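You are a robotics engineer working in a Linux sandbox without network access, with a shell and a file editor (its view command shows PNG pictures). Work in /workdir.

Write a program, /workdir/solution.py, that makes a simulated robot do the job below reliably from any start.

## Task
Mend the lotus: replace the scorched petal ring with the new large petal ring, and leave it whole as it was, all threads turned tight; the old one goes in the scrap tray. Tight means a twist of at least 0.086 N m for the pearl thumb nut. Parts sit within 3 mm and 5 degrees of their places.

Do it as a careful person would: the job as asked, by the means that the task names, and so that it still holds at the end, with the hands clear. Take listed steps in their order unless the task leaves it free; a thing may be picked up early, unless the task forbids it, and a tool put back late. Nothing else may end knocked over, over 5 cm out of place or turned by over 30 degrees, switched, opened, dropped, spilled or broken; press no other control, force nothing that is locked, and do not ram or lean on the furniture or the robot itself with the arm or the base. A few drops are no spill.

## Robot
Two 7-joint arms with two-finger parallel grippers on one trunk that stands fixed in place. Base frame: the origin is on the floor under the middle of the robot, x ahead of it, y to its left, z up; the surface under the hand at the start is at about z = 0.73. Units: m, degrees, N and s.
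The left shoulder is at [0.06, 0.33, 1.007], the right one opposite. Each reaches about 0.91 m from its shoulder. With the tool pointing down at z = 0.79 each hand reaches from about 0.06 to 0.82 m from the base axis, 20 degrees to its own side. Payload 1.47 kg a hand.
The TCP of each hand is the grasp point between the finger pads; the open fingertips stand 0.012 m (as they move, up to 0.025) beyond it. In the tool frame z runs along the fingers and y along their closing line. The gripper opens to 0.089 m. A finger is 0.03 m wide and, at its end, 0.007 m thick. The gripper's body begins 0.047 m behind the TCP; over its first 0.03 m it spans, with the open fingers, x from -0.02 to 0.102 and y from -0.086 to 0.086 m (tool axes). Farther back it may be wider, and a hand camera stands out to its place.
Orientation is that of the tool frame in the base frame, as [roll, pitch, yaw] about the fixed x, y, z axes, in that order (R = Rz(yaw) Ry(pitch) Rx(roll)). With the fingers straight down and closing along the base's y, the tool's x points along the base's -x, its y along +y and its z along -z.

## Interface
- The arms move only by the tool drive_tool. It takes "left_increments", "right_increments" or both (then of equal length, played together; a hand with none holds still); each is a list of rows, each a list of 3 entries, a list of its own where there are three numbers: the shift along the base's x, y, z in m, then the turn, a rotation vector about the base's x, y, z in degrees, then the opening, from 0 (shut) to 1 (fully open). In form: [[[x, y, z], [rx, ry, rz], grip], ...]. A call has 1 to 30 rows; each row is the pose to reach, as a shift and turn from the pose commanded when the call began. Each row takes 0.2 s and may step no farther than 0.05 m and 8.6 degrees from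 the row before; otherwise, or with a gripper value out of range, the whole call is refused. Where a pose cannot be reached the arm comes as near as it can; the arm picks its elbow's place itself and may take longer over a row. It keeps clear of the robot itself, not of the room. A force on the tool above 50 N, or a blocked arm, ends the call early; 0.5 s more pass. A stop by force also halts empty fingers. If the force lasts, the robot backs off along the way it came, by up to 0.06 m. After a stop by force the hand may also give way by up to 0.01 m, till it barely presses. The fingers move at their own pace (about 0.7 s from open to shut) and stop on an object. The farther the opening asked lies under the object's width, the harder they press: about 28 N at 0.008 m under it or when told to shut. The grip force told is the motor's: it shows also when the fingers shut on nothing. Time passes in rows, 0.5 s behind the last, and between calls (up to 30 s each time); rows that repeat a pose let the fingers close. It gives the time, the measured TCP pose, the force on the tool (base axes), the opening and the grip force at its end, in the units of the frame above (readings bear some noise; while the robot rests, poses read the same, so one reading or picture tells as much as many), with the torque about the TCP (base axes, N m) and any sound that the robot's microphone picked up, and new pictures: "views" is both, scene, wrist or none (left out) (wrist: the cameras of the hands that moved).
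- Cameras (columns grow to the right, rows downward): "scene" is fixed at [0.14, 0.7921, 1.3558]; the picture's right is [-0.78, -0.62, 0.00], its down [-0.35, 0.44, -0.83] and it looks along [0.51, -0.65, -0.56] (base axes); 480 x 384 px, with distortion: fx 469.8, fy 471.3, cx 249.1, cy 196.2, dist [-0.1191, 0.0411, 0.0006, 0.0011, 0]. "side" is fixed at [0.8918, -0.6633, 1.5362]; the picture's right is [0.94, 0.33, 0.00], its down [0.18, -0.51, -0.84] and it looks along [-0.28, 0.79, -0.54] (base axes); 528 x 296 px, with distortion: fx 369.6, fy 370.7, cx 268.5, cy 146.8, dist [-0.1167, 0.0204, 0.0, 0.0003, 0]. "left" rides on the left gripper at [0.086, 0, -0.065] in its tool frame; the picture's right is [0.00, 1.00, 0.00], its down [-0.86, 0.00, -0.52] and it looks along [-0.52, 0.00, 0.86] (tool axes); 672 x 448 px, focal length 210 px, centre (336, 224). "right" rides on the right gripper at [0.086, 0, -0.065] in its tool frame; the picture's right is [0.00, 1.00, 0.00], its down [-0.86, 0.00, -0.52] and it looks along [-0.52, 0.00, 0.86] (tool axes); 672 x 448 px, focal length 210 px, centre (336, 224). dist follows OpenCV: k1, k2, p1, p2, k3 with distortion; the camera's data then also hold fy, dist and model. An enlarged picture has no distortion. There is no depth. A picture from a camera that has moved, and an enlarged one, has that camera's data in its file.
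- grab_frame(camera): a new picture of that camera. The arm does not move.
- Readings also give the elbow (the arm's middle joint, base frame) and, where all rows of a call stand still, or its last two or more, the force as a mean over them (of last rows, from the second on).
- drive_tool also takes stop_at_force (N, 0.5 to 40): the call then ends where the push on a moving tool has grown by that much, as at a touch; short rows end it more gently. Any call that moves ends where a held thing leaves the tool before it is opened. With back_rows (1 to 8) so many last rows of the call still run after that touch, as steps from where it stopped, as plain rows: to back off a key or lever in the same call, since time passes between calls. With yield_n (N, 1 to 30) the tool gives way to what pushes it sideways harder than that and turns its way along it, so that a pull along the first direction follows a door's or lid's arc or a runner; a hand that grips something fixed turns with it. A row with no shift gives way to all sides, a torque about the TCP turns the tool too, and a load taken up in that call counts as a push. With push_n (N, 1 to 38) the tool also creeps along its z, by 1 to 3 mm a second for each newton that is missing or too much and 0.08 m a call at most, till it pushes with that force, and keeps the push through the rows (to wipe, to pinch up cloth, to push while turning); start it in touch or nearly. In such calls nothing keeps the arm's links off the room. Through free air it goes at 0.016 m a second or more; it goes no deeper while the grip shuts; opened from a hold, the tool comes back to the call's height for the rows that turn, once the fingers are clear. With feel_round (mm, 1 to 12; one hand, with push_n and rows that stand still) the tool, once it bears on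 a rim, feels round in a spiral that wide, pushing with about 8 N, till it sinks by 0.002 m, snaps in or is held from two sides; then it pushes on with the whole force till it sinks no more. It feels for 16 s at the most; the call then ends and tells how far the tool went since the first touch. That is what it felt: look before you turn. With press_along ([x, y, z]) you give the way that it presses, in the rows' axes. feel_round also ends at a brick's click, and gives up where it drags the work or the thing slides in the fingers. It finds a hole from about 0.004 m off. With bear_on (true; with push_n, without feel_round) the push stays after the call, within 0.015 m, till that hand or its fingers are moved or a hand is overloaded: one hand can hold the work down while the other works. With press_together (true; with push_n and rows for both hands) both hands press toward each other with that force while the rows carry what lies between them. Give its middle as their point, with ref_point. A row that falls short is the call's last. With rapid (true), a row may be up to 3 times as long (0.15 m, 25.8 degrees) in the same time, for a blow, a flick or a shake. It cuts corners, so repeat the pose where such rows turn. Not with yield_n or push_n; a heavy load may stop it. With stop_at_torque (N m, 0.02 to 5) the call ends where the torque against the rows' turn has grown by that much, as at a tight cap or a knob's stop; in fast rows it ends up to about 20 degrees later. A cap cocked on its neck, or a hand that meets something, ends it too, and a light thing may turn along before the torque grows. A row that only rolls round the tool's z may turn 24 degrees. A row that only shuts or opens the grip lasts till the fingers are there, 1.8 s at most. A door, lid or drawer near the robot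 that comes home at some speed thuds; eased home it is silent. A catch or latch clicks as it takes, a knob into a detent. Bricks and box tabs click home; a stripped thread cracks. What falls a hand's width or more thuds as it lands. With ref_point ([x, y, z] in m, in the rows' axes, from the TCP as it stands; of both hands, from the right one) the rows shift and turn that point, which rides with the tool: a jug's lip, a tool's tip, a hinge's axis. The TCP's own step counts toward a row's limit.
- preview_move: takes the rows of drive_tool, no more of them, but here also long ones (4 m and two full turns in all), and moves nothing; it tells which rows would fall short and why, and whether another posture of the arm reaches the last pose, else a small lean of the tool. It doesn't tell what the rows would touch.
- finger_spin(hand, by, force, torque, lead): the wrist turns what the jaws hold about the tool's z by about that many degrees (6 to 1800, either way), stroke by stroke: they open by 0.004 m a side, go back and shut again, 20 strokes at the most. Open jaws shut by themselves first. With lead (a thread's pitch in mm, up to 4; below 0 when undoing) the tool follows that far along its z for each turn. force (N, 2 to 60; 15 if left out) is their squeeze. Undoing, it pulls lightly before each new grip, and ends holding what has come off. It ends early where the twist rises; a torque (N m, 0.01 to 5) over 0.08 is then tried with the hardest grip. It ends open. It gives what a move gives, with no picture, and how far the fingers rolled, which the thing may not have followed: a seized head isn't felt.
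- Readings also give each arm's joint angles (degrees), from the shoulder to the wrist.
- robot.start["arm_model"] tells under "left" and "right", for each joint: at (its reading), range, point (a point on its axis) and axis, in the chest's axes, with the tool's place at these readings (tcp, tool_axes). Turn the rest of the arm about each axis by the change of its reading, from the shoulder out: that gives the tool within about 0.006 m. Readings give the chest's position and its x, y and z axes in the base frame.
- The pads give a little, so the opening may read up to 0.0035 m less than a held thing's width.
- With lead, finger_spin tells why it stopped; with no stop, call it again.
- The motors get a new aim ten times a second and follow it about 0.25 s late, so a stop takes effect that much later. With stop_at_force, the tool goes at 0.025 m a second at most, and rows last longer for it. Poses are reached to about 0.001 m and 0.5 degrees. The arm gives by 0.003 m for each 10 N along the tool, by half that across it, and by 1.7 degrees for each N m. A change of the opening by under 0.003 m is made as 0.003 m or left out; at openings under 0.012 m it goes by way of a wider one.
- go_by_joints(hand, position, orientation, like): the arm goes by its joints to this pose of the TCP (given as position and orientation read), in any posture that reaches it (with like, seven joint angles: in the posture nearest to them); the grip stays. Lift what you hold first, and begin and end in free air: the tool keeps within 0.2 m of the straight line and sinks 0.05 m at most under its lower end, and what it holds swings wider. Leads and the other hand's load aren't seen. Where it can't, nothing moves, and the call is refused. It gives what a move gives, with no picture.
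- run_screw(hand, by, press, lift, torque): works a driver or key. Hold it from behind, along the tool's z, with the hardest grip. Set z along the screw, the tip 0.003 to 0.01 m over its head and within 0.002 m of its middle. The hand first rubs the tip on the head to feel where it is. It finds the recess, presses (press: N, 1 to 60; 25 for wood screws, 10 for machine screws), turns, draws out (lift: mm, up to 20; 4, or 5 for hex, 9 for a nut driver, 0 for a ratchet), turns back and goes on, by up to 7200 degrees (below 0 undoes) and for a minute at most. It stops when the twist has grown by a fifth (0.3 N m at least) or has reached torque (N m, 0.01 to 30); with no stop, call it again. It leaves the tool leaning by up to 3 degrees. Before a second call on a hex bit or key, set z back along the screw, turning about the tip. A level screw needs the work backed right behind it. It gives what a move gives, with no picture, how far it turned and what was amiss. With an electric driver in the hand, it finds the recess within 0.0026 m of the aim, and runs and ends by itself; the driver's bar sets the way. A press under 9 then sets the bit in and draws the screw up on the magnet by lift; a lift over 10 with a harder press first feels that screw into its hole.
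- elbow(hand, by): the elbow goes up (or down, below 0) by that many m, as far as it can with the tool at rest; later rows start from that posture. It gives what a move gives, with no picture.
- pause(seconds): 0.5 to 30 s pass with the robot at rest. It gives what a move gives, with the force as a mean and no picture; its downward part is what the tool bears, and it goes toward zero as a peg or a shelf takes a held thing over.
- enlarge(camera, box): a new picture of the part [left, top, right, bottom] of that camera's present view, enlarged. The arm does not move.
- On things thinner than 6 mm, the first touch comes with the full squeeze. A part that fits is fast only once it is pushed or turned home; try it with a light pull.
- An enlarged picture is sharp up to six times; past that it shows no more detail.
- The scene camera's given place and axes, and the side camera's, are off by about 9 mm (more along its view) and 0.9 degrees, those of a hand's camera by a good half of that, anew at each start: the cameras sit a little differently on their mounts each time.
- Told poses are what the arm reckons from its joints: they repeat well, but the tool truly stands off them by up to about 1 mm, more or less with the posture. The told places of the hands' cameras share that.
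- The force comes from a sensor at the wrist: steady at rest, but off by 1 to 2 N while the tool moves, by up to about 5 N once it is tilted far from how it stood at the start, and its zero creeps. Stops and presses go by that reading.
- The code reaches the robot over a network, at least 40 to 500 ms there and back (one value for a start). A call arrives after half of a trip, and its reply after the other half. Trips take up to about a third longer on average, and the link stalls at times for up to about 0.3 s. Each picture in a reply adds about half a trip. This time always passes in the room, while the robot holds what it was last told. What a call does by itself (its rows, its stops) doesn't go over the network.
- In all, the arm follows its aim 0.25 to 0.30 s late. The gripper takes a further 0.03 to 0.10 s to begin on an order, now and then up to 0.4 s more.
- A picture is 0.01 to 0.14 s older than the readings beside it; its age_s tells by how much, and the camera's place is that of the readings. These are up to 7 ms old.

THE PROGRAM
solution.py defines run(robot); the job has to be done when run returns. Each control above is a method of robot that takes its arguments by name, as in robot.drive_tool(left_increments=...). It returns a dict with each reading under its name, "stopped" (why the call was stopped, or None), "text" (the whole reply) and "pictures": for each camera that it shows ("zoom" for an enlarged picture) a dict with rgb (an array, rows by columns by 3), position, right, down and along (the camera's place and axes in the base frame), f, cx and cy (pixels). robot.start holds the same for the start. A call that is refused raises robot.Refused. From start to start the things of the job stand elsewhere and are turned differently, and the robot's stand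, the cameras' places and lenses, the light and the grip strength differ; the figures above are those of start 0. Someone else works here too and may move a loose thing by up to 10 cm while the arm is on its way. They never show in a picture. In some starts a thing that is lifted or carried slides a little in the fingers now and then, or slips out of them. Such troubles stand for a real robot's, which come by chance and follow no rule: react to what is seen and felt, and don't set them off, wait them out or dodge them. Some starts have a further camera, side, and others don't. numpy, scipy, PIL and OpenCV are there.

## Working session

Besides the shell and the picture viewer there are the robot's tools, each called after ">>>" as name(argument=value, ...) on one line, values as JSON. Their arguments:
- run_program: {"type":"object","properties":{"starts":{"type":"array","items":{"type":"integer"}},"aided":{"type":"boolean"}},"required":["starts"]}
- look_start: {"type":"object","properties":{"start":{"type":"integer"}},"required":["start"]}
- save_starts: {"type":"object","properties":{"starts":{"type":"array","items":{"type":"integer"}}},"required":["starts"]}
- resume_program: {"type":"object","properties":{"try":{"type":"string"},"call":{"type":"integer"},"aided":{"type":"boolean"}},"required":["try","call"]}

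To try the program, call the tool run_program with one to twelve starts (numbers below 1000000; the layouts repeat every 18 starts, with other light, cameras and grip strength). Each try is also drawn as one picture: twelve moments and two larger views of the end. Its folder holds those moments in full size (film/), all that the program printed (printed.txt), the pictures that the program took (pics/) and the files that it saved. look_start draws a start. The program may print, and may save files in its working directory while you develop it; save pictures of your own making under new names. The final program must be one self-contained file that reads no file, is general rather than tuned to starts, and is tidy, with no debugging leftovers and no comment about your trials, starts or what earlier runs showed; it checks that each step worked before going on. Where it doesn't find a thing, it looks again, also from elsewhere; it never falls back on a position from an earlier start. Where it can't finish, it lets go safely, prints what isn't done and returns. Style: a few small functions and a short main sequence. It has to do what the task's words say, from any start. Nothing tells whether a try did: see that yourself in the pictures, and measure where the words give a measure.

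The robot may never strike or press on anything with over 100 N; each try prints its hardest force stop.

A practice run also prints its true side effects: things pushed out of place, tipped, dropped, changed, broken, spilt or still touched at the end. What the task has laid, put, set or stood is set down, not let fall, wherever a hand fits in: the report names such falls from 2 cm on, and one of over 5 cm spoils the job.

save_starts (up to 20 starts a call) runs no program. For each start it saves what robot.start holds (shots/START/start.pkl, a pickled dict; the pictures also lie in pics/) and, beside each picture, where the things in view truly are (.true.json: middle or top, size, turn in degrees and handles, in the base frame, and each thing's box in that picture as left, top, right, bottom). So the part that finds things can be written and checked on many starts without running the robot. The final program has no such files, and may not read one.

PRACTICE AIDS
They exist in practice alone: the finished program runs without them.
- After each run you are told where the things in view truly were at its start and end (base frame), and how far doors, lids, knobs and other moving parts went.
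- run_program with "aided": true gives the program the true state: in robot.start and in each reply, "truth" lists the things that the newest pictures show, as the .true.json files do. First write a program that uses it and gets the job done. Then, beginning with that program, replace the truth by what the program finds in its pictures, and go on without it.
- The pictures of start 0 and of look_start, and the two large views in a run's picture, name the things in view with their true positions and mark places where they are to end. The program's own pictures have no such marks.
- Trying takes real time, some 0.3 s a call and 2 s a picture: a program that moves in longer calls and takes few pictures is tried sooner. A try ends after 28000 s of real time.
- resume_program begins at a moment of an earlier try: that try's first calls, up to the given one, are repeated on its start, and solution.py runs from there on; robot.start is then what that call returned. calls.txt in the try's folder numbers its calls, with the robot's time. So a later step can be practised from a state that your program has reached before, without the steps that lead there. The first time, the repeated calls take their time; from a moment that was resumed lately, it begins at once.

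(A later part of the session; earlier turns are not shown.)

View /workdir/v/a.png

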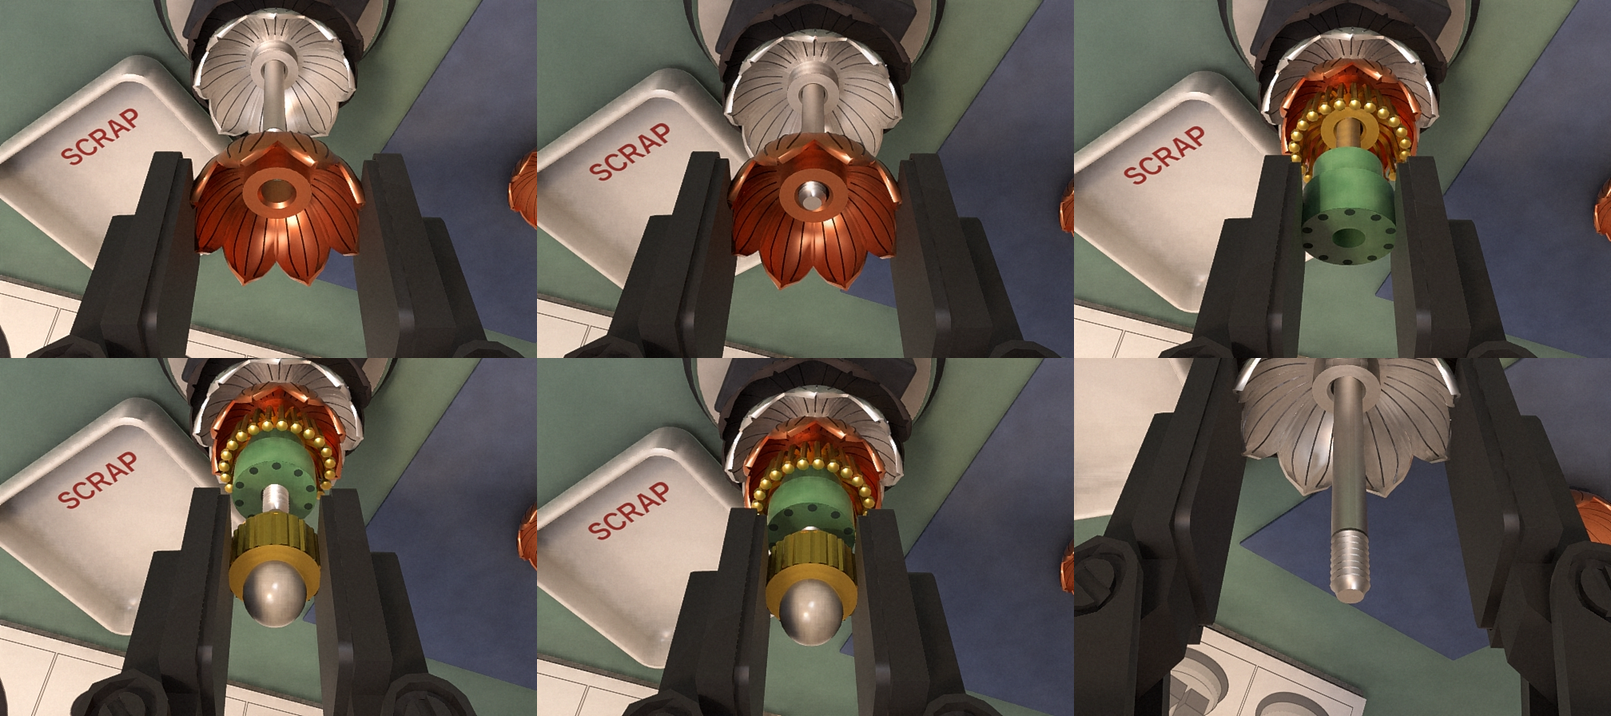

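```bash
cd /workdir; ls; cat lib.py; ls runs runs/006_start0 runs/005_start3; cat summ.py mont.py
```

```text
kin.py
lib.py
mont.py
pics
runs
shots
solution.py
start0
summ.py
v
import numpy as np, cv2, json, pickle
from scipy.spatial.transform import Rotation as Rot
from PIL import Image

OPEN = 0.0887
def tip_len(w):
    return np.interp(w, [0, .019, .028, .038, .048, .058, .07, .0887], [.0246, .0253, .025, .0243, .0233, .0218, .0188, .0125])

def down(yaw=0.0, lean=0.0):
    return Rot.from_euler('z', yaw, degrees=True) * Rot.from_euler('y', -lean, degrees=True) * Rot.from_euler('xyz', [180, 0, 180], degrees=True)

class Arm:
    def __init__(s, robot, hand):
        s.robot, s.hand = robot, hand
        s.r = robot.start
        s.w = min(OPEN, s.r[hand + '_grip_width'])
        if s.r[hand + '_finger_force'] > 5: s.w = max(0, s.w - 0.008)
    @property
    def p(s): return np.array(s.r[s.hand + '_position'], float)
    @property
    def R(s): return Rot.from_euler('xyz', s.r[s.hand + '_orientation'], degrees=True)
    def get(s, k): return np.array(s.r[s.hand + '_' + k])
    def rows(s, rows, views='none', **kw):
        rows = [[np.asarray(d, float).tolist(), np.asarray(w, float).tolist(), float(np.clip(g / OPEN, 0, 1))] for d, w, g in rows]
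        s.r = s.robot.drive_tool(**{s.hand + '_increments': rows}, views=views, **kw)
        return s.r
    def grip(s, w, hold=0, **kw):
        s.w = w
        return s.rows([([0, 0, 0], [0, 0, 0], w)] * (1 + hold), **kw)
    def go(s, p=None, R=None, w=None, step=0.04, astep=8.0, hold=0, views='none', **kw):
        p = s.p if p is None else np.array(p, float)
        R = s.R if R is None else R
        if w is not None: s.w = w
        while True:
            d = p - s.p; a = (R * s.R.inv()).as_rotvec(degrees=True)
            n = max(1, int(np.ceil(max(np.linalg.norm(d) / step, np.linalg.norm(a) / astep))))
            m = min(n, 30 - hold)
            rows = [(d * k / n, a * k / n, s.w) for k in range(1, m + 1)]
            if m == n: rows += [rows[-1]] * hold
            s.rows(rows, views=views if m == n else 'none', **kw)
            if s.r['stopped'] or m == n: return s.r
    def exact(s, p, R, **kw):
        s.go(p, R, **kw)
        for i in range(3):
            e = np.linalg.norm(s.p - p); a = np.degrees((R * s.R.inv()).magnitude())
            if e < 0.0003 and a < 0.3: break
            s.go(p, R)
        s.err = (i, np.round((s.p - p) * 1000, 1).tolist(), round(float(a), 2))
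        return s.r

def truth(r):
    t = r['truth']
    if isinstance(t, dict): t = t['things']
    return {x['name']: x for x in t}

def project(pic, P):
    d = np.asarray(P, float) - pic['position']
    z = d @ pic['along']
    return np.stack([pic['cx'] + pic['f'] * (d @ pic['right']) / z, pic['cy'] + pic['f'] * (d @ pic['down']) / z], -1)

def shot(A, name, P=None, half=60, box=None):
    if P is None and box is None:
        r = A.robot.grab_frame(camera=A.hand); z = r['pictures'][A.hand]
    else:
        if box is None:
            q = A.R.inv().apply(np.array(P) - A.p) - [0.086, 0, -0.065]
            d = q @ [-0.5176, 0, 0.8556]
            u, v = 336 + 210 * q[1] / d, 224 + 210 * (q @ [-0.8556, 0, -0.5176]) / d
            box = [int(u - half * 1.5), int(v - half), int(u + half * 1.5), int(v + half)]
        r = A.robot.enlarge(camera=A.hand, box=box); z = r['pictures']['zoom']
    Image.fromarray(z['rgb']).save(name + '.png')
    pickle.dump(dict(pic=z, r={k: v for k, v in r.items() if k != 'pictures'}, state={k: v for k, v in A.r.items() if k != 'pictures'}, hand=A.hand), open(name + '.pkl', 'wb'))
    return r

def brief(r, J=False, h='left'):
    keys = ['position', 'orientation', 'ft_force', 'wrist_torque', 'grip_width', 'finger_force']
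    extra = [l[:90] for l in r['text'].split('\n') if not l.startswith(('left', 'right', 'chest', 'time_s', 'stopped'))]
    out = f"t={r['time_s']} " + ' '.join(str(r[h + '_' + k]).replace(', ', ' ') for k in keys)
    if J: out += f" j={np.round(r[h + '_joint angles']).astype(int)}"
    if r['stopped']: out += ' STOP ' + str(r['stopped'])[:70].replace('stopped in ', '').replace('(left hand)', '')
    return out + (f' {extra}' if extra else '')

def show(r, *names):
    T = truth(r)
    for n in T:
        if any(k in n for k in names): print('   ', n, T[n].get('centre'), T[n]['yaw'], T[n].get('tilt'), T[n].get('foot_top_z'))
runs:
002_start0
003_start0
004_start0
005_start1
005_start3
006_start0
006_start3
006_start5
006_start7

runs/005_start3:
bare.pkl
bare.png
calls.txt
film
film.png
fing_20.pkl
fing_20.png
fing_50.pkl
fing_50.png
fing_88.pkl
fing_88.png
fing_full.pkl
fing_full.png
grip_crown.pkl
grip_crown.png
grip_pod.pkl
grip_pod.png
grip_scorched.pkl
grip_scorched.png
grip_silver.pkl
grip_silver.png
grip_small.pkl
grip_small.png
held_crown.pkl
held_crown.png
held_nut.pkl
held_nut.png
held_pod.pkl
held_pod.png
held_scorched.pkl
held_scorched.png
held_silver.pkl
held_silver.png
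held_small.pkl
held_small.png
on_crown.pkl
on_crown.png
on_pod.pkl
on_pod.png
on_scorched.pkl
on_scorched.png
on_silver.pkl
on_silver.png
on_small.pkl
on_small.png
over_crown.pkl
over_crown.png
over_nut.pkl
over_nut.png
over_pod.pkl
over_pod.png
over_scorched.pkl
over_scorched.png
over_silver.pkl
over_silver.png
over_small.pkl
over_small.png
pics
printed.txt
put_crown.pkl
put_crown.png
put_nut.pkl
put_nut.png
put_pod.pkl
put_pod.png
put_scorched.pkl
put_scorched.png
put_silver.pkl
put_silver.png
put_small.pkl
put_small.png
solution.py
top0.pkl
top0.png
top1.pkl
top1.png
top2.pkl
top2.png
top3.pkl
top3.png

runs/006_start0:
calls.txt
film
film.png
fing_20.pkl
fing_20.png
fing_40.pkl
fing_40.png
fing_60.pkl
fing_60.png
fing_88.pkl
fing_88.png
held_crown.pkl
held_crown.png
held_nut.pkl
held_nut.png
held_pod.pkl
held_pod.png
held_scorched.pkl
held_scorched.png
held_silver.pkl
held_silver.png
held_small.pkl
held_small.png
hover_crown.pkl
hover_crown.png
hover_nut.pkl
hover_nut.png
hover_pod.pkl
hover_pod.png
hover_scorched.pkl
hover_scorched.png
hover_silver.pkl
hover_silver.png
hover_small.pkl
hover_small.png
on_crown.pkl
on_crown.png
on_pod.pkl
on_pod.png
on_scorched.pkl
on_scorched.png
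on_silver.pkl
on_silver.png
on_small.pkl
on_small.png
over_crown.pkl
over_crown.png
over_nut.pkl
over_nut.png
over_pod.pkl
over_pod.png
over_scorched.pkl
over_scorched.png
over_silver.pkl
over_silver.png
over_small.pkl
over_small.png
pics
printed.txt
seat_crown.pkl
seat_crown.png
seat_nut.pkl
seat_nut.png
seat_pod.pkl
seat_pod.png
seat_scorched.pkl
seat_scorched.png
seat_silver.pkl
seat_silver.png
seat_small.pkl
seat_small.png
solution.py
top0.pkl
top0.png
import json,pickle,glob,sys
for s in map(int,sys.argv[1:]):
    d=pickle.load(open(f'shots/{s}/start.pkl','rb'))
    T={}
    for f in glob.glob(f'shots/{s}/pics/*.true.json'):
        for t in json.load(open(f))['things']: T[t['name']]=t
    print('==',s,list(d['pictures']),d['left_position'],d['right_position'],d['chest position'], d['left_orientation'],d['right_orientation'])
    for n,t in T.items():
        print('   ',n,t.get('centre',t.get('top')),t['size'],t['yaw'],t.get('foot_top_z'))
import sys
from PIL import Image
out=sys.argv[1]; cols=int(sys.argv[2]); sc=float(sys.argv[3]); fs=sys.argv[4:]
ims=[Image.open(f).convert('RGB') for f in fs]
ims=[i.resize((int(i.width*sc),int(i.height*sc)),Image.LANCZOS) if sc!=1 else i for i in ims]
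W=max(i.width for i in ims);H=max(i.height for i in ims)
rows=(len(ims)+cols-1)//cols
o=Image.new('RGB',(W*cols,H*rows))
for k,i in enumerate(ims): o.paste(i,(k%cols*W,k//cols*H))
o.save(out)
```

```bash
cd /workdir; sed -n '/^def run/,$p' solution.py; cat shots/0/*.true.json 2>/dev/null | head -50; ls shots/0 shots/0/pics
```

```text
def run(robot):
    T = truth(robot.start)
    L = Arm(robot, 'left'); Rr = Arm(robot, 'right')
    Rr.go([0.38, -0.32, 1.1], down(-45))
    L.r = robot.go_by_joints(hand='left', position=[0.42, 0.2, 1.05], orientation=down(22.5).as_euler('xyz', degrees=True).tolist(), like=[20, -18, 0, 120, 0, 75, -137])
    print(brief(L.r, 1))
    c = np.array(T['pearl thumb nut']['centre'])
    P = lambda z: np.array([c[0], c[1], z])
    L.go([0.40, 0.2, 0.80], down(22.5))
    for w in [0.0887, 0.06, 0.04, 0.02]:
        L.grip(w, 1)
        shot(L, f'fing_{int(w*1000)}', box=[186, 220, 486, 420])
    L.go([0.42, 0.2, 0.92], w=0.04)
    L.go(P(0.92), down(22.5)); print(brief(L.r, 1))
    shot(L, 'top0', P(0.83), 50)
    for d in [(0, 0, 0), (.3, 0, 0), (.3, 0, 0), (-.3, 0, 0), (-.3, 0, 0), (-.3, 0, 0), (0, .3, 0), (0, .3, 0), (0, -.3, 0), (0, -.3, 0), (0, 0, -1), (0, 0, -1), (0, 0, 1), (0, 0, 1), (0, 0, -10), (0, 0, 0)]:
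        p0 = L.p; L.rows([(np.array(d) / 1000, Z, L.w)]); print('step', d, np.round((L.p - p0) * 1000, 1), L.get('orientation'), L.get('joint angles'))
    z = 0.8425 + tip_len(0.019)
    L.exact(P(z), down(22.5), step=0.02); print(L.err, brief(L.r, 1))
    L.grip(0.008, 2); print('grip', brief(L.r))
    for d in [-0.5, -0.5, -0.5, -0.5, 0.5, 0.5, 0.5, 0.5, 0.5, 0.5, 1, 1, 1, 2, 2]:
        L.rows([(Z, [0, 0, d], L.w)] * 2); print('  tw', d, L.get('orientation')[2], L.get('wrist_torque'))
    for k in range(12):
        L.rows([([0, 0, 0.0008 * 23.5 * i / 360], [0, 0, 23.5 * i], L.w) for i in range(1, 13)] + [([0, 0, 0.0036], [0, 0, 282], L.w)] * 2); print('turn', brief(L.r))
        if L.get('ft_force')[2] > -1.0 and k > 3: break
        dz = [0, 0, -0.003]
        L.rows([(dz, Z, L.w), (dz, Z, 0.026)] + [(dz, [0, 0, -23.5 * i], 0.026) for i in range(1, 13)] + [(dz, [0, 0, -282], 0.008)])
        print('back', brief(L.r))
    L.go(L.p + [0, 0, 0.01])
    L.rows([(Z, [0, 0, -23.5 * i], L.w) for i in range(1, 13)])
    spots = {}
    for i, (name, foot, tip, w, yaw) in enumerate(PARTS):
        dz = tip + tip_len(w)
        if i:
            L.go(P(0.90), down(yaw), w=w + 0.012)
            shot(L, f'on_{name}', P(foot + 0.015), 60)
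            L.exact(P(foot + dz), down(yaw), step=0.02); print(name, L.err, brief(L.r, 1))
            L.grip(w - 0.008, 2); print('grip', brief(L.r))
        L.go(P(0.853 + dz), down(yaw), step=0.01)
        spot = spots[name] = np.array([c[0] - 0.13 - 0.07 * (i % 2), c[1] + 0.06 + 0.06 * (i // 2), 0.73])
        L.go([spot[0], spot[1], 0.853 + dz])
        L.go(spot + [0, 0, dz + 0.008], down(yaw))
        show(shot(L, f'held_{name}', spot + [0, 0, 0.02], 70), name)
        L.go(spot + [0, 0, dz - 0.003], step=0.002, stop_at_force=2); print('put', brief(L.r, 1))
        spots[name] = L.p
        L.grip(w + 0.012)
        L.go(spot + [0, 0, 0.075])
        show(shot(L, f'over_{name}', spot + [0, 0, 0.01], 45), name)
        L.go(spot + [0, 0, 0.17])
    for i, (name, foot, tip, w, yaw) in reversed(list(enumerate(PARTS))):
        dz = tip + tip_len(w)
        spot = spots[name]
        L.go([spot[0], spot[1], 0.90], down(yaw), w=w + 0.012)
        L.exact(spot, down(yaw)); print(name, L.err)
        L.grip(w - 0.008, 2)
        L.go([spot[0], spot[1], 0.853 + dz])
        off = np.array([[0, 0, 0], [0.001, 0, 0], [0, 0.001, 0], [-0.0015, 0, 0], [0, 0, 0], [0.002, 0, 0]][i])
        L.exact(P(0.853 + dz) + off, down(yaw)); print('hover', L.err, brief(L.r))
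        show(shot(L, f'hover_{name}', P(0.855), 70), name)
        for k in range(5):
            if i == 0: break
            L.go(P(0.853 + dz - 0.003 * (k + 1)) + off, step=0.002, stop_at_force=6); print('   in', brief(L.r))
            if L.r['stopped']: break
        if L.r['stopped']:
            L.go(P(0.853 + dz)); L.exact(P(0.853 + dz), down(yaw))
        L.go(P(foot + dz - 0.003), step=0.004, stop_at_force=4); print('seat', brief(L.r))
        show(shot(L, f'seat_{name}', P(0.84), 70), name)
        if i:
            L.grip(w + 0.012)
            L.go(P(0.90))
    L.rows([([0, 0, 0], [0, 0, 23.5 * i], L.w) for i in range(1, 13)]); print('ccw', brief(L.r))
    for k in range(6):
        L.rows([([0, 0, -0.0008 * 23.5 * i / 360], [0, 0, -23.5 * i], L.w) for i in range(1, 13)], stop_at_torque=0.08); print('turn', brief(L.r))
        if L.r['stopped']: break
        L.rows([(Z, Z, 0.026)] + [(Z, [0, 0, 23.5 * i], 0.026) for i in range(1, 13)] + [(Z, [0, 0, 282], 0.008)], views='wrist')
        print('back', brief(L.r)); show(L.r, 'nut', 'pod')
    for k in range(2):
        r = robot.finger_spin(hand='left', by=900, force=15, lead=0.8, torque=0.12); print(brief(r))
        show(robot.grab_frame(camera='left'), 'nut', 'pod', 'ring', 'crown')
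        if r['stopped']: break
    L.r = r
    L.grip(0.008, 2); print('grip', brief(L.r))
    for d in [-0.5] * 10:
        L.rows([(Z, [0, 0, d], L.w)] * 2); print('  tw', d, L.get('orientation')[2], L.get('wrist_torque'))
        if L.get('wrist_torque')[2] > 0.2: break
    L.grip(0.04); L.go(L.p + [0, 0, 0.05], views='wrist')
shots/0:
pics
start.pkl

shots/0/pics:
000_left.json
000_left.png
000_left.true.json
000_right.json
000_right.png
000_right.true.json
000_scene.json
000_scene.png
000_scene.true.json
000_side.json
000_side.png
000_side.true.json
```

```bash
cd /workdir; d=runs/006_start0; python mont.py v/m1.png 3 0.75 $d/fing_88.png $d/fing_40.png $d/top0.png $d/over_nut.png $d/over_pod.png $d/over_crown.png $d/over_small.png $d/over_silver.png $d/over_scorched.png; python mont.py v/m2.png 3 0.75 $d/held_nut.png $d/held_pod.png $d/held_crown.png $d/held_small.png $d/held_silver.png $d/held_scorched.png $d/hover_nut.png $d/hover_crown.png $d/hover_scorched.png
```

```text
(no output)
```

View /workdir/v/m1.png

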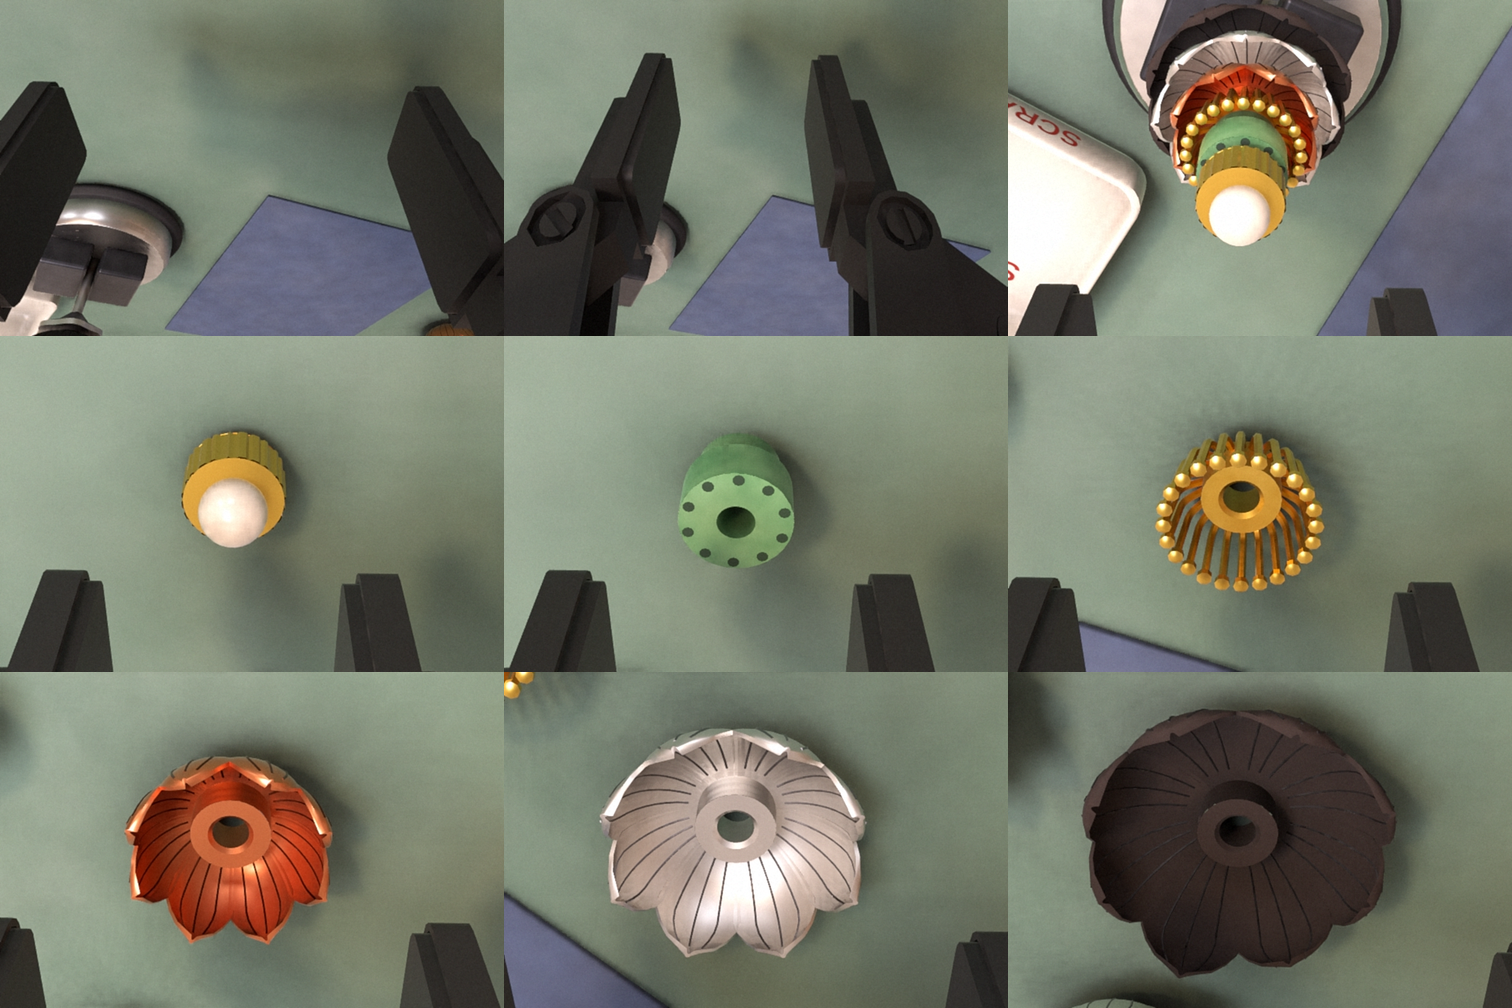

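View /workdir/v/m2.png

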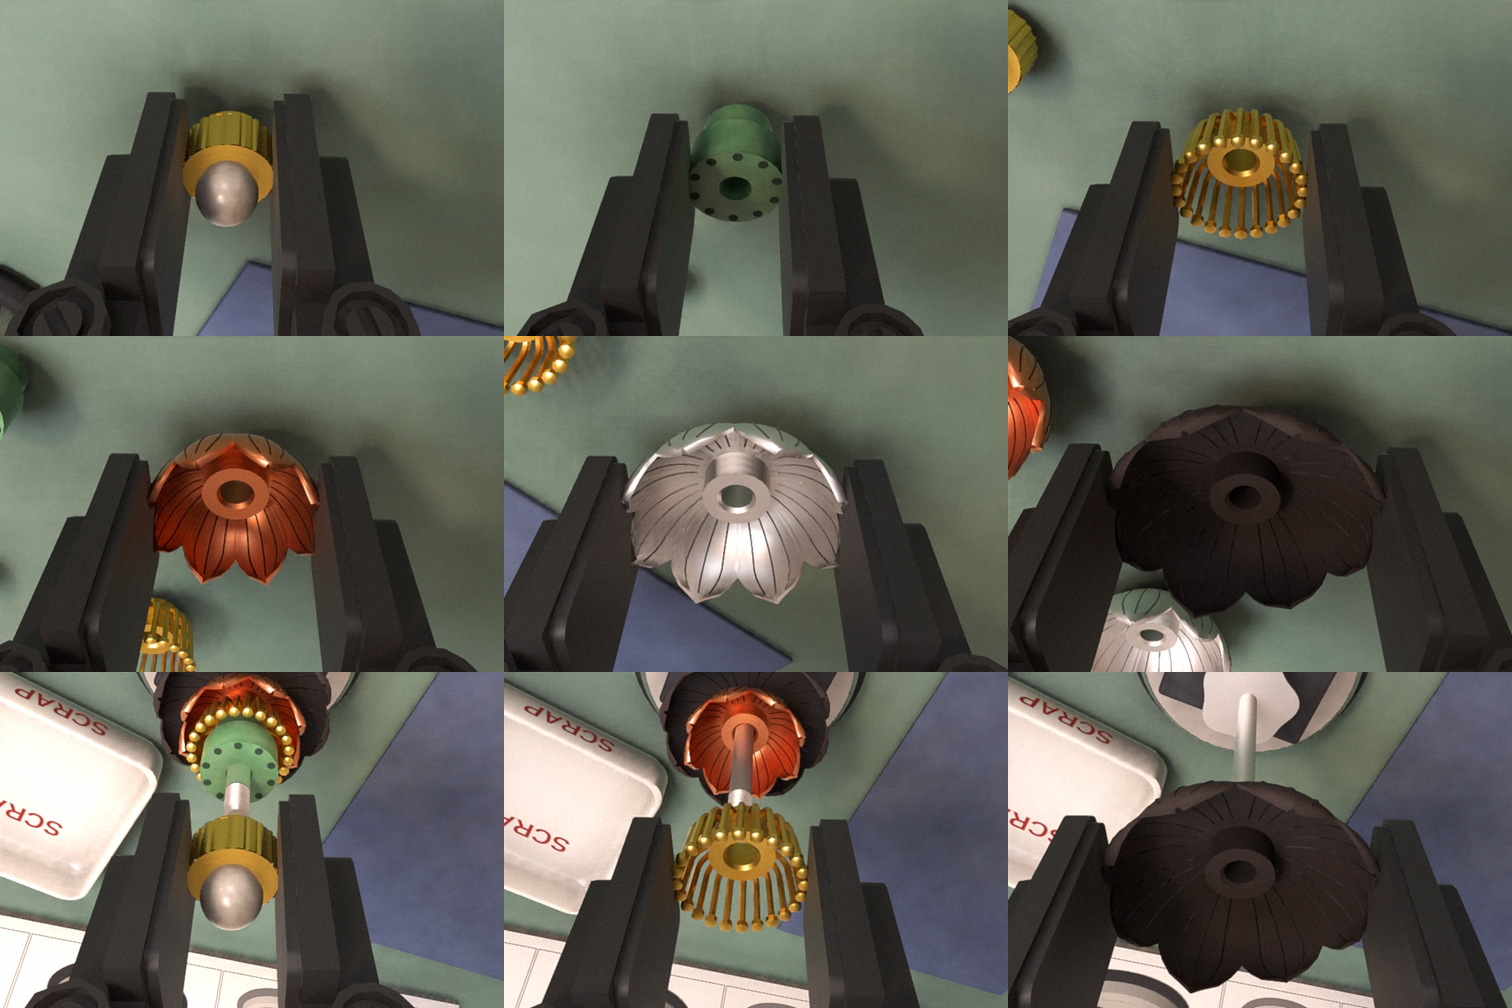

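```bash
cd /workdir; for s in 0 7; do grep '^step' runs/006_start$s/printed.txt | cut -c1-150; echo; done; grep -A14 '^hover' runs/006_start0/printed.txt | cut -c1-140 | head -50
```

```text
step (0, 0, 0) [-0.3  0.   0.4] [-179.9   -0.2 -157.3] [  17.6   19.2   -2.3  100.1    1.1   60.8 -142.5]
step (0.3, 0, 0) [0. 0. 0.] [-179.9   -0.2 -157.3] [  17.6   19.2   -2.3  100.1    1.1   60.8 -142.5]
step (0.3, 0, 0) [ 0.7  0.7 -0.1] [-179.9   -0.2 -157.3] [  17.5   19.3   -2.3  100.     1.1   60.9 -142.5]
step (-0.3, 0, 0) [-0.1 -0.3  0.1] [-179.9   -0.2 -157.3] [  17.5   19.3   -2.3   99.9    1.1   60.9 -142.5]
step (-0.3, 0, 0) [-0.8 -0.7 -0.2] [-179.9   -0.2 -157.4] [  17.6   19.2   -2.3  100.1    1.    60.8 -142.4]
step (-0.3, 0, 0) [0.1 0.1 0.1] [-179.9   -0.2 -157.3] [  17.6   19.2   -2.3  100.1    1.    60.8 -142.4]
step (0, 0.3, 0) [0. 0. 0.] [-179.9   -0.2 -157.3] [  17.6   19.2   -2.3  100.1    1.    60.8 -142.4]
step (0, 0.3, 0) [-0.5  1.   0.1] [-179.9   -0.2 -157.3] [  17.5   19.    -2.3  100.3    1.    60.7 -142.5]
step (0, -0.3, 0) [ 0.  -0.1  0.1] [-179.9   -0.2 -157.3] [  17.5   19.    -2.3  100.3    1.    60.8 -142.5]
step (0, -0.3, 0) [ 0.6 -0.9 -0.2] [-179.9   -0.2 -157.4] [  17.6   19.2   -2.3  100.1    1.    60.8 -142.4]
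step (0, 0, -1) [-0.1  0.2 -1.1] [-179.9   -0.2 -157.3] [  17.6   19.3   -2.3  100.2    1.    60.7 -142.4]
step (0, 0, -1) [-0.1 -0.2 -0.9] [-179.9   -0.2 -157.3] [  17.6   19.3   -2.3  100.3    1.    60.5 -142.4]
step (0, 0, 1) [0.1 0.  0.9] [-179.9   -0.2 -157.3] [  17.5   19.2   -2.2  100.2    1.    60.6 -142.4]
step (0, 0, 1) [0.2 0.3 1.3] [-179.9   -0.2 -157.3] [  17.5   19.2   -2.2  100.1    1.    60.8 -142.4]
step (0, 0, -10) [-0.3 -0.3 -9.9] [-179.9   -0.2 -157.3] [  17.5   19.7   -2.1  101.     1.    59.4 -142.4]
step (0, 0, 0) [-0.3  0.  -0.2] [-179.9   -0.2 -157.3] [  17.5   19.7   -2.1  101.1    1.    59.3 -142.4]

step (0, 0, 0) [-0.2  0.  -0.3] [ 180.     0.  -157.5] [  23.4   13.6   -1.1  108.     0.3   58.5 -135.3]
step (0.3, 0, 0) [0. 0. 0.] [ 180.     0.  -157.5] [  23.4   13.6   -1.1  108.     0.3   58.5 -135.3]
step (0.3, 0, 0) [0.7 0.8 0.1] [ 179.9    0.  -157.5] [  23.3   13.7   -1.1  107.9    0.3   58.5 -135.4]
step (-0.3, 0, 0) [ 0.  -0.2  0. ] [ 179.9    0.  -157.5] [  23.3   13.7   -1.1  107.9    0.3   58.5 -135.4]
step (-0.3, 0, 0) [-0.7 -0.6 -0.1] [ 180.     0.  -157.5] [  23.4   13.6   -1.   108.     0.3   58.5 -135.3]
step (-0.3, 0, 0) [0.  0.1 0. ] [ 180.     0.  -157.5] [  23.4   13.6   -1.   108.     0.3   58.5 -135.3]
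step (0, 0.3, 0) [0. 0. 0.] [ 180.     0.  -157.5] [  23.3   13.6   -1.   108.     0.3   58.5 -135.3]
step (0, 0.3, 0) [-0.4  0.9  0.1] [ 180.     0.  -157.5] [  23.3   13.4   -1.1  108.2    0.3   58.4 -135.4]
step (0, -0.3, 0) [-0.1 -0.1  0. ] [ 180.     0.  -157.5] [  23.3   13.4   -1.1  108.2    0.3   58.4 -135.4]
step (0, -0.3, 0) [ 0.4 -1.1 -0.1] [ 179.9    0.  -157.5] [  23.3   13.6   -1.   108.     0.3   58.5 -135.3]
step (0, 0, -1) [0. 0. 0.] [ 180.     0.  -157.5] [  23.3   13.6   -1.   108.     0.3   58.5 -135.3]
step (0, 0, -1) [ 0.2  0.1 -1.6] [ 179.9    0.  -157.5] [  23.3   13.7   -1.   108.1    0.3   58.2 -135.3]
step (0, 0, 1) [-0.3  0.3  1. ] [ 180.     0.  -157.5] [  23.3   13.6   -1.   108.1    0.3   58.3 -135.3]
step (0, 0, 1) [ 0.2 -0.1  1. ] [ 180.     0.  -157.5] [  23.3   13.6   -1.   108.     0.2   58.5 -135.3]
step (0, 0, -10) [-0.9  0.2 -9.7] [ 180.     0.  -157.5] [  23.2   14.    -0.9  109.     0.2   57.  -135.3]
step (0, 0, 0) [ 0.   0.1 -0.2] [ 179.9    0.  -157.5] [  23.2   14.1   -0.9  109.     0.2   57.  -135.3]

hover (1, [0.0, 0.2, -0.2], 0.0) t=255.3 [0.6 0.1802 0.8832] [180.0 0.0 -157.5] [0.4 -0.6 -0.2] [0.1 0.06 0.01] 0.0544 21.6
    scorched petal ring [0.6, 0.181, 0.863] -89.0 0 [0.853, 0.872]
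   in t=257.1 [0.5998 0.1806 0.881] [180.0 0.0 -157.2] [0.3 -0.5 -0.1] [0.09 0.04 -0.01] 0.0544 22.9
   in t=258.2 [0.6003 0.1795 0.8776] [180.0 0.1 -157.2] [0.4 -0.4 0.6] [0.09 0.06 0.0] 0.0544 22.0
   in t=259.4 [0.6003 0.1795 0.8776] [-179.8 0.1 -157.3] [-0.3 -0.7 4.4] [0.06 0.08 0.0] 0.0544 22.0
   in t=261.0 [0.6009 0.1792 0.8762] [-180.0 0.0 -157.3] [0.4 -0.5 -0.2] [0.08 0.06 0.01] 0.0544 21.7 STOP row 4 : the force on the tool cha
seat t=268.9 [0.5983 0.18 0.8424] [-179.9 0.1 -157.3] [3.0 -2.3 -1.4] [0.06 -0.04 0.0] 0.0544 22.5 STOP row 12 : the force on the tool chang
    scorched petal ring [0.599, 0.18, 0.823] -89.0 7 [0.809, 0.836]
silver (2, [0.6, -0.1, -0.3], 0.25)
hover (2, [-0.3, -0.7, -0.1], 0.57) t=286.3 [0.5977 0.1793 0.888] [179.8 0.1 -134.9] [0.4 -0.8 0.0] [0.12 0.05 0.01] 0.0373 0.1
    silver petal ring [0.499, 0.436, 0.739] -10.0 0 [0.73, 0.749]
   in t=288.0 [0.598 0.1801 0.8855] [179.9 0.1 -134.9] [0.1 -0.6 -0.1] [0.1 0.03 0.0] 0.0373 0.2
   in t=289.1 [0.5984 0.1802 0.8819] [179.9 0.1 -134.9] [0.2 -0.8 0.1] [0.14 0.03 0.01] 0.0373 0.1
   in t=290.4 [0.5975 0.1797 0.8788] [179.8 0.1 -134.9] [0.2 -0.6 0.2] [0.1 0.04 0.0] 0.0373 0.1
   in t=291.5 [0.5986 0.1807 0.8764] [179.9 0.1 -134.9] [0.2 -0.4 -0.1] [0.07 0.03 0.0] 0.0373 0.1
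   in t=292.6 [0.5981 0.1792 0.8731] [179.9 0.1 -134.9] [0.2 -0.8 0.1] [0.13 0.03 -0.01] 0.0373 0.0
seat t=296.1 [0.5976 0.18 0.8288] [179.9 0.1 -134.9] [0.2 -0.7 0.5] [0.13 0.05 0.0] 0.0373 0.0 STOP row 12 : the force on the tool changed b
    silver petal ring [0.499, 0.436, 0.739] -10.0 0 [0.73, 0.749]
small (2, [-0.2, 0.2, -0.3], 0.14)
hover (2, [0.5, 0.8, 0.1], 0.1) t=315.1 [0.597 0.1808 0.889] [-180.0 0.0 -157.5] [0.5 -0.6 -0.4] [0.11 0.07 -0.01] 0.0353 21.4
    small petal ring [0.596, 0.181, 0.862] -89.0 0 [0.852, 0.871]
   in t=316.7 [0.5962 0.18 0.8868] [-180.0 0.0 -157.5] [0.4 -0.8 -0.2] [0.14 0.06 0.01] 0.0353 21.6
   in t=317.9 [0.5968 0.1799 0.8835] [-180.0 0.0 -157.5] [0.9 -0.8 1.6] [0.1 0.01 0.0] 0.0353 22.7
   in t=319.0 [0.5973 0.1801 0.8826] [-179.8 0.4 -157.5] [2.3 -0.8 4.8] [0.11 -0.06 0.0] 0.0353 22.4
   in t=320.3 [0.5969 0.1799 0.875] [-179.8 0.4 -157.5] [3.7 -1.2 1.6] [0.1 -0.09 0.01] 0.0353 21.6
   in t=321.3 [0.5969 0.1796 0.8738] [-179.8 0.4 -157.4] [5.1 -0.9 1.2] [0.13 -0.12 0.01] 0.0353 22.0
seat t=322.6 [0.5967 0.1794 0.8702] [-179.7 0.5 -157.4] [4.0 -1.4 -0.5] [0.09 -0.09 -0.01] 0.0353 22.1 STOP row 3 : the force on the tool ch
    small petal ring [0.597, 0.18, 0.843] -89.0 6 [0.831, 0.855]
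crown (2, [0.6, -0.6, 0.4], 0.1)
hover (2, [-0.3, 0.1, -0.8], 0.42) t=339.3 [0.5977 0.1811 0.8886] [179.9 -0.3 -157.4] [0.3 -0.6 -0.2] [0.09 0.04 -0.01] 0.0292 24.7
    gilt stamen crown [0.598, 0.181, 0.861] -67.0 1 [0.851, 0.87]
   in t=341.0 [0.5981 0.1807 0.8867] [179.9 -0.3 -157.4] [0.3 -0.8 -0.1] [0.12 0.05 -0.01] 0.0292 24.9
   in t=342.1 [0.5983 0.1808 0.8836] [179.9 -0.2 -157.4] [0.2 -0.7 -0.3] [0.12 0.02 0.0] 0.0292 24.7
   in t=343.3 [0.5979 0.1805 0.8809] [-179.9 -0.2 -157.4] [1.0 -2.8 0.5] [0.03 0.03 0.0] 0.0292 25.6
   in t=344.4 [0.598 0.1803 0.8777] [-179.9 -0.3 -157.4] [0.6 -3.4 0.9] [0.02 0.05 -0.01] 0.0292 24.4
   in t=345.5 [0.5981 0.1806 0.8752] [-179.8 -0.3 -157.5] [0.2 -5.2 1.5] [0.01 0.02 -0.02] 0.0292 24.7
seat t=346.7 [0.598 0.1808 0.8751] [-179.5 -0.2 -157.5] [0.6 -3.7 -0.1] [0.03 0.03 0.0] 0.0292 25.6 STOP row 3 : the force on the tool chang
    gilt stamen crown [0.598, 0.181, 0.847] -67.0 2 [0.837, 0.857]
pod (2, [0.0, 0.2, -0.3], 0.14)
hover (2, [0.5, -0.4, 0.6], 0.22) t=365.7 [0.5995 0.1796 0.8894] [-179.8 -0.2 -157.5] [0.4 -0.9 -0.2] [0.14 0.06 -0.01] 0.02 28.3
    jade seed pod [0.599, 0.18, 0.862] -89.0 0 [0.853, 0.871]
   in t=367.4 [0.5987 0.1803 0.8855] [-179.8 -0.2 -157.5] [0.2 -0.9 -0.2] [0.15 0.02 -0.01] 0.02 28.0
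   in t=368.6 [0.5988 0.1802 0.8825] [-179.9 -0.2 -157.5] [0.3 -0.8 -0.1] [0.13 0.04 0.0] 0.02 27.3
   in t=369.8 [0.5988 0.18 0.8823] [-179.8 -0.2 -157.5] [-1.5 -0.5 2.9] [0.12 0.08 -0.01] 0.02 27.7
   in t=371.1 [0.599 0.1794 0.875] [179.8 0.0 -157.5] [-2.2 -0.7 1.0] [0.14 0.11 0.01] 0.02 27.6
   in t=372.1 [0.5987 0.1795 0.874] [179.9 0.0 -157.6] [-2.3 -1.1 1.4] [0.1 0.11 0.0] 0.02 27.7
seat t=373.9 [0.5985 0.1799 0.8586] [179.9 0.1 -157.5] [-0.3 -1.4 -0.4] [0.15 0.03 -0.01] 0.02 27.8 STOP row 5 : the force on the tool chang
    jade seed pod [0.598, 0.18, 0.832] -86.0 4 [0.822, 0.841]
nut (0, [0.0, 0.0, 0.2], 0.17)
hover (2, [-0.1, 0.3, -0.4], 0.33) t=388.0 [0.5979 0.1803 0.8804] [-179.8 0.0 -157.6] [-0.2 -0.8 -0.4] [0.14 -0.02 -0.01] 0.0187 22.2
```

```bash
cd /workdir; python mont.py v/m1.png 3 0.75 shots/0/pics/000_left.png shots/3/pics/000_left.png shots/5/pics/000_left.png shots/7/pics/000_left.png shots/10/pics/000_left.png shots/14/pics/000_left.png shots/0/pics/000_right.png shots/3/pics/000_right.png shots/5/pics/000_right.png; python - <<'E'
import json
print(json.dumps(json.load(open('shots/0/pics/000_right.true.json')))[:2500])
E
```

```text
{"time_s": 0.0, "things": [{"name": "large petal ring", "centre": [0.645, 0.502, 0.739], "size": [0.058, 0.058, 0.019], "yaw": -42.0, "tilt": 0, "foot_top_z": [0.73, 0.749], "box": [534, 220, 562, 242]}, {"name": "silver petal ring", "centre": [0.598, 0.18, 0.804], "size": [0.048, 0.048, 0.019], "yaw": -67.0, "tilt": 0, "foot_top_z": [0.795, 0.814], "box": [413, 218, 438, 240]}, {"name": "small petal ring", "centre": [0.598, 0.18, 0.813], "size": [0.038, 0.038, 0.019], "yaw": -90.0, "tilt": 0, "foot_top_z": [0.804, 0.823], "box": [416, 222, 437, 239]}, {"name": "gilt stamen crown", "centre": [0.598, 0.18, 0.822], "size":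 [0.029, 0.029, 0.018], "yaw": -67.0, "tilt": 0, "foot_top_z": [0.813, 0.831], "box": [420, 226, 437, 241]}, {"name": "jade seed pod", "centre": [0.598, 0.18, 0.831], "size": [0.02, 0.02, 0.018], "yaw": -90.0, "tilt": 0, "foot_top_z": [0.822, 0.84], "box": [423, 229, 436, 242]}, {"name": "pearl thumb nut", "centre": [0.598, 0.18, 0.851], "size": [0.019, 0.019, 0.022], "yaw": -90.0, "tilt": 0, "foot_top_z": [0.84, 0.862], "box": [426, 234, 439, 247]}, {"name": "scorched petal ring", "centre": [0.598, 0.18, 0.795], "size": [0.058, 0.058, 0.019], "yaw": -90.0, "tilt": 0, "foot_top_z": [0.786, 0.805], "box": [409, 214, 437, 240]}, {"name": "scrap dish", "top": [0.71, 0.109, 0.734], "size": [0.099, 0.099], "yaw": -99.0}, {"name": "long roller", "centre": [0.575, -0.141, 0.761], "size": [0.036, 0.036, 0.164], "yaw": -180.0, "tilt": 90, "foot_top_z": [0.741, 0.781], "box": [224, 197, 305, 217]}, {"name": "short roller", "centre": [0.647, -0.13, 0.761], "size": [0.036, 0.036, 0.143], "yaw": -180.0, "tilt": 90, "foot_top_z": [0.741, 0.781], "box": [242, 227, 308, 245]}, {"name": "roller rest", "centre": [0.61, -0.14, 0.746], "size": [0.19, 0.132, 0.032], "yaw": -90.0, "tilt": 0, "foot_top_z": [0.73, 0.762], "box": [220, 188, 314, 241]}, {"name": "index card", "centre": [0.21, 0.72, 0.926], "size": [0.127, 0.076, 0.002], "yaw": 0.0, "tilt": 0, "foot_top_z": [0.924, 0.928]}, {"name": "scrap tray", "centre": [0.71, 0.109, 0.742], "size": [0.105, 0.105, 0.024], "yaw": -99.0, "tilt": 0, "foot_top_z": [0.73, 0.754], "box": [352, 231, 403, 273]}, {"name": "bronze bearing", "centre": [0.733, -0.07, 0.739], "size": [0.031, 0.034, 0.018], "yaw": -90.0, "tilt": 0, "foot_top_z": [0.73, 0.748], "box": [298, 251, 312, 266]}]}
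```

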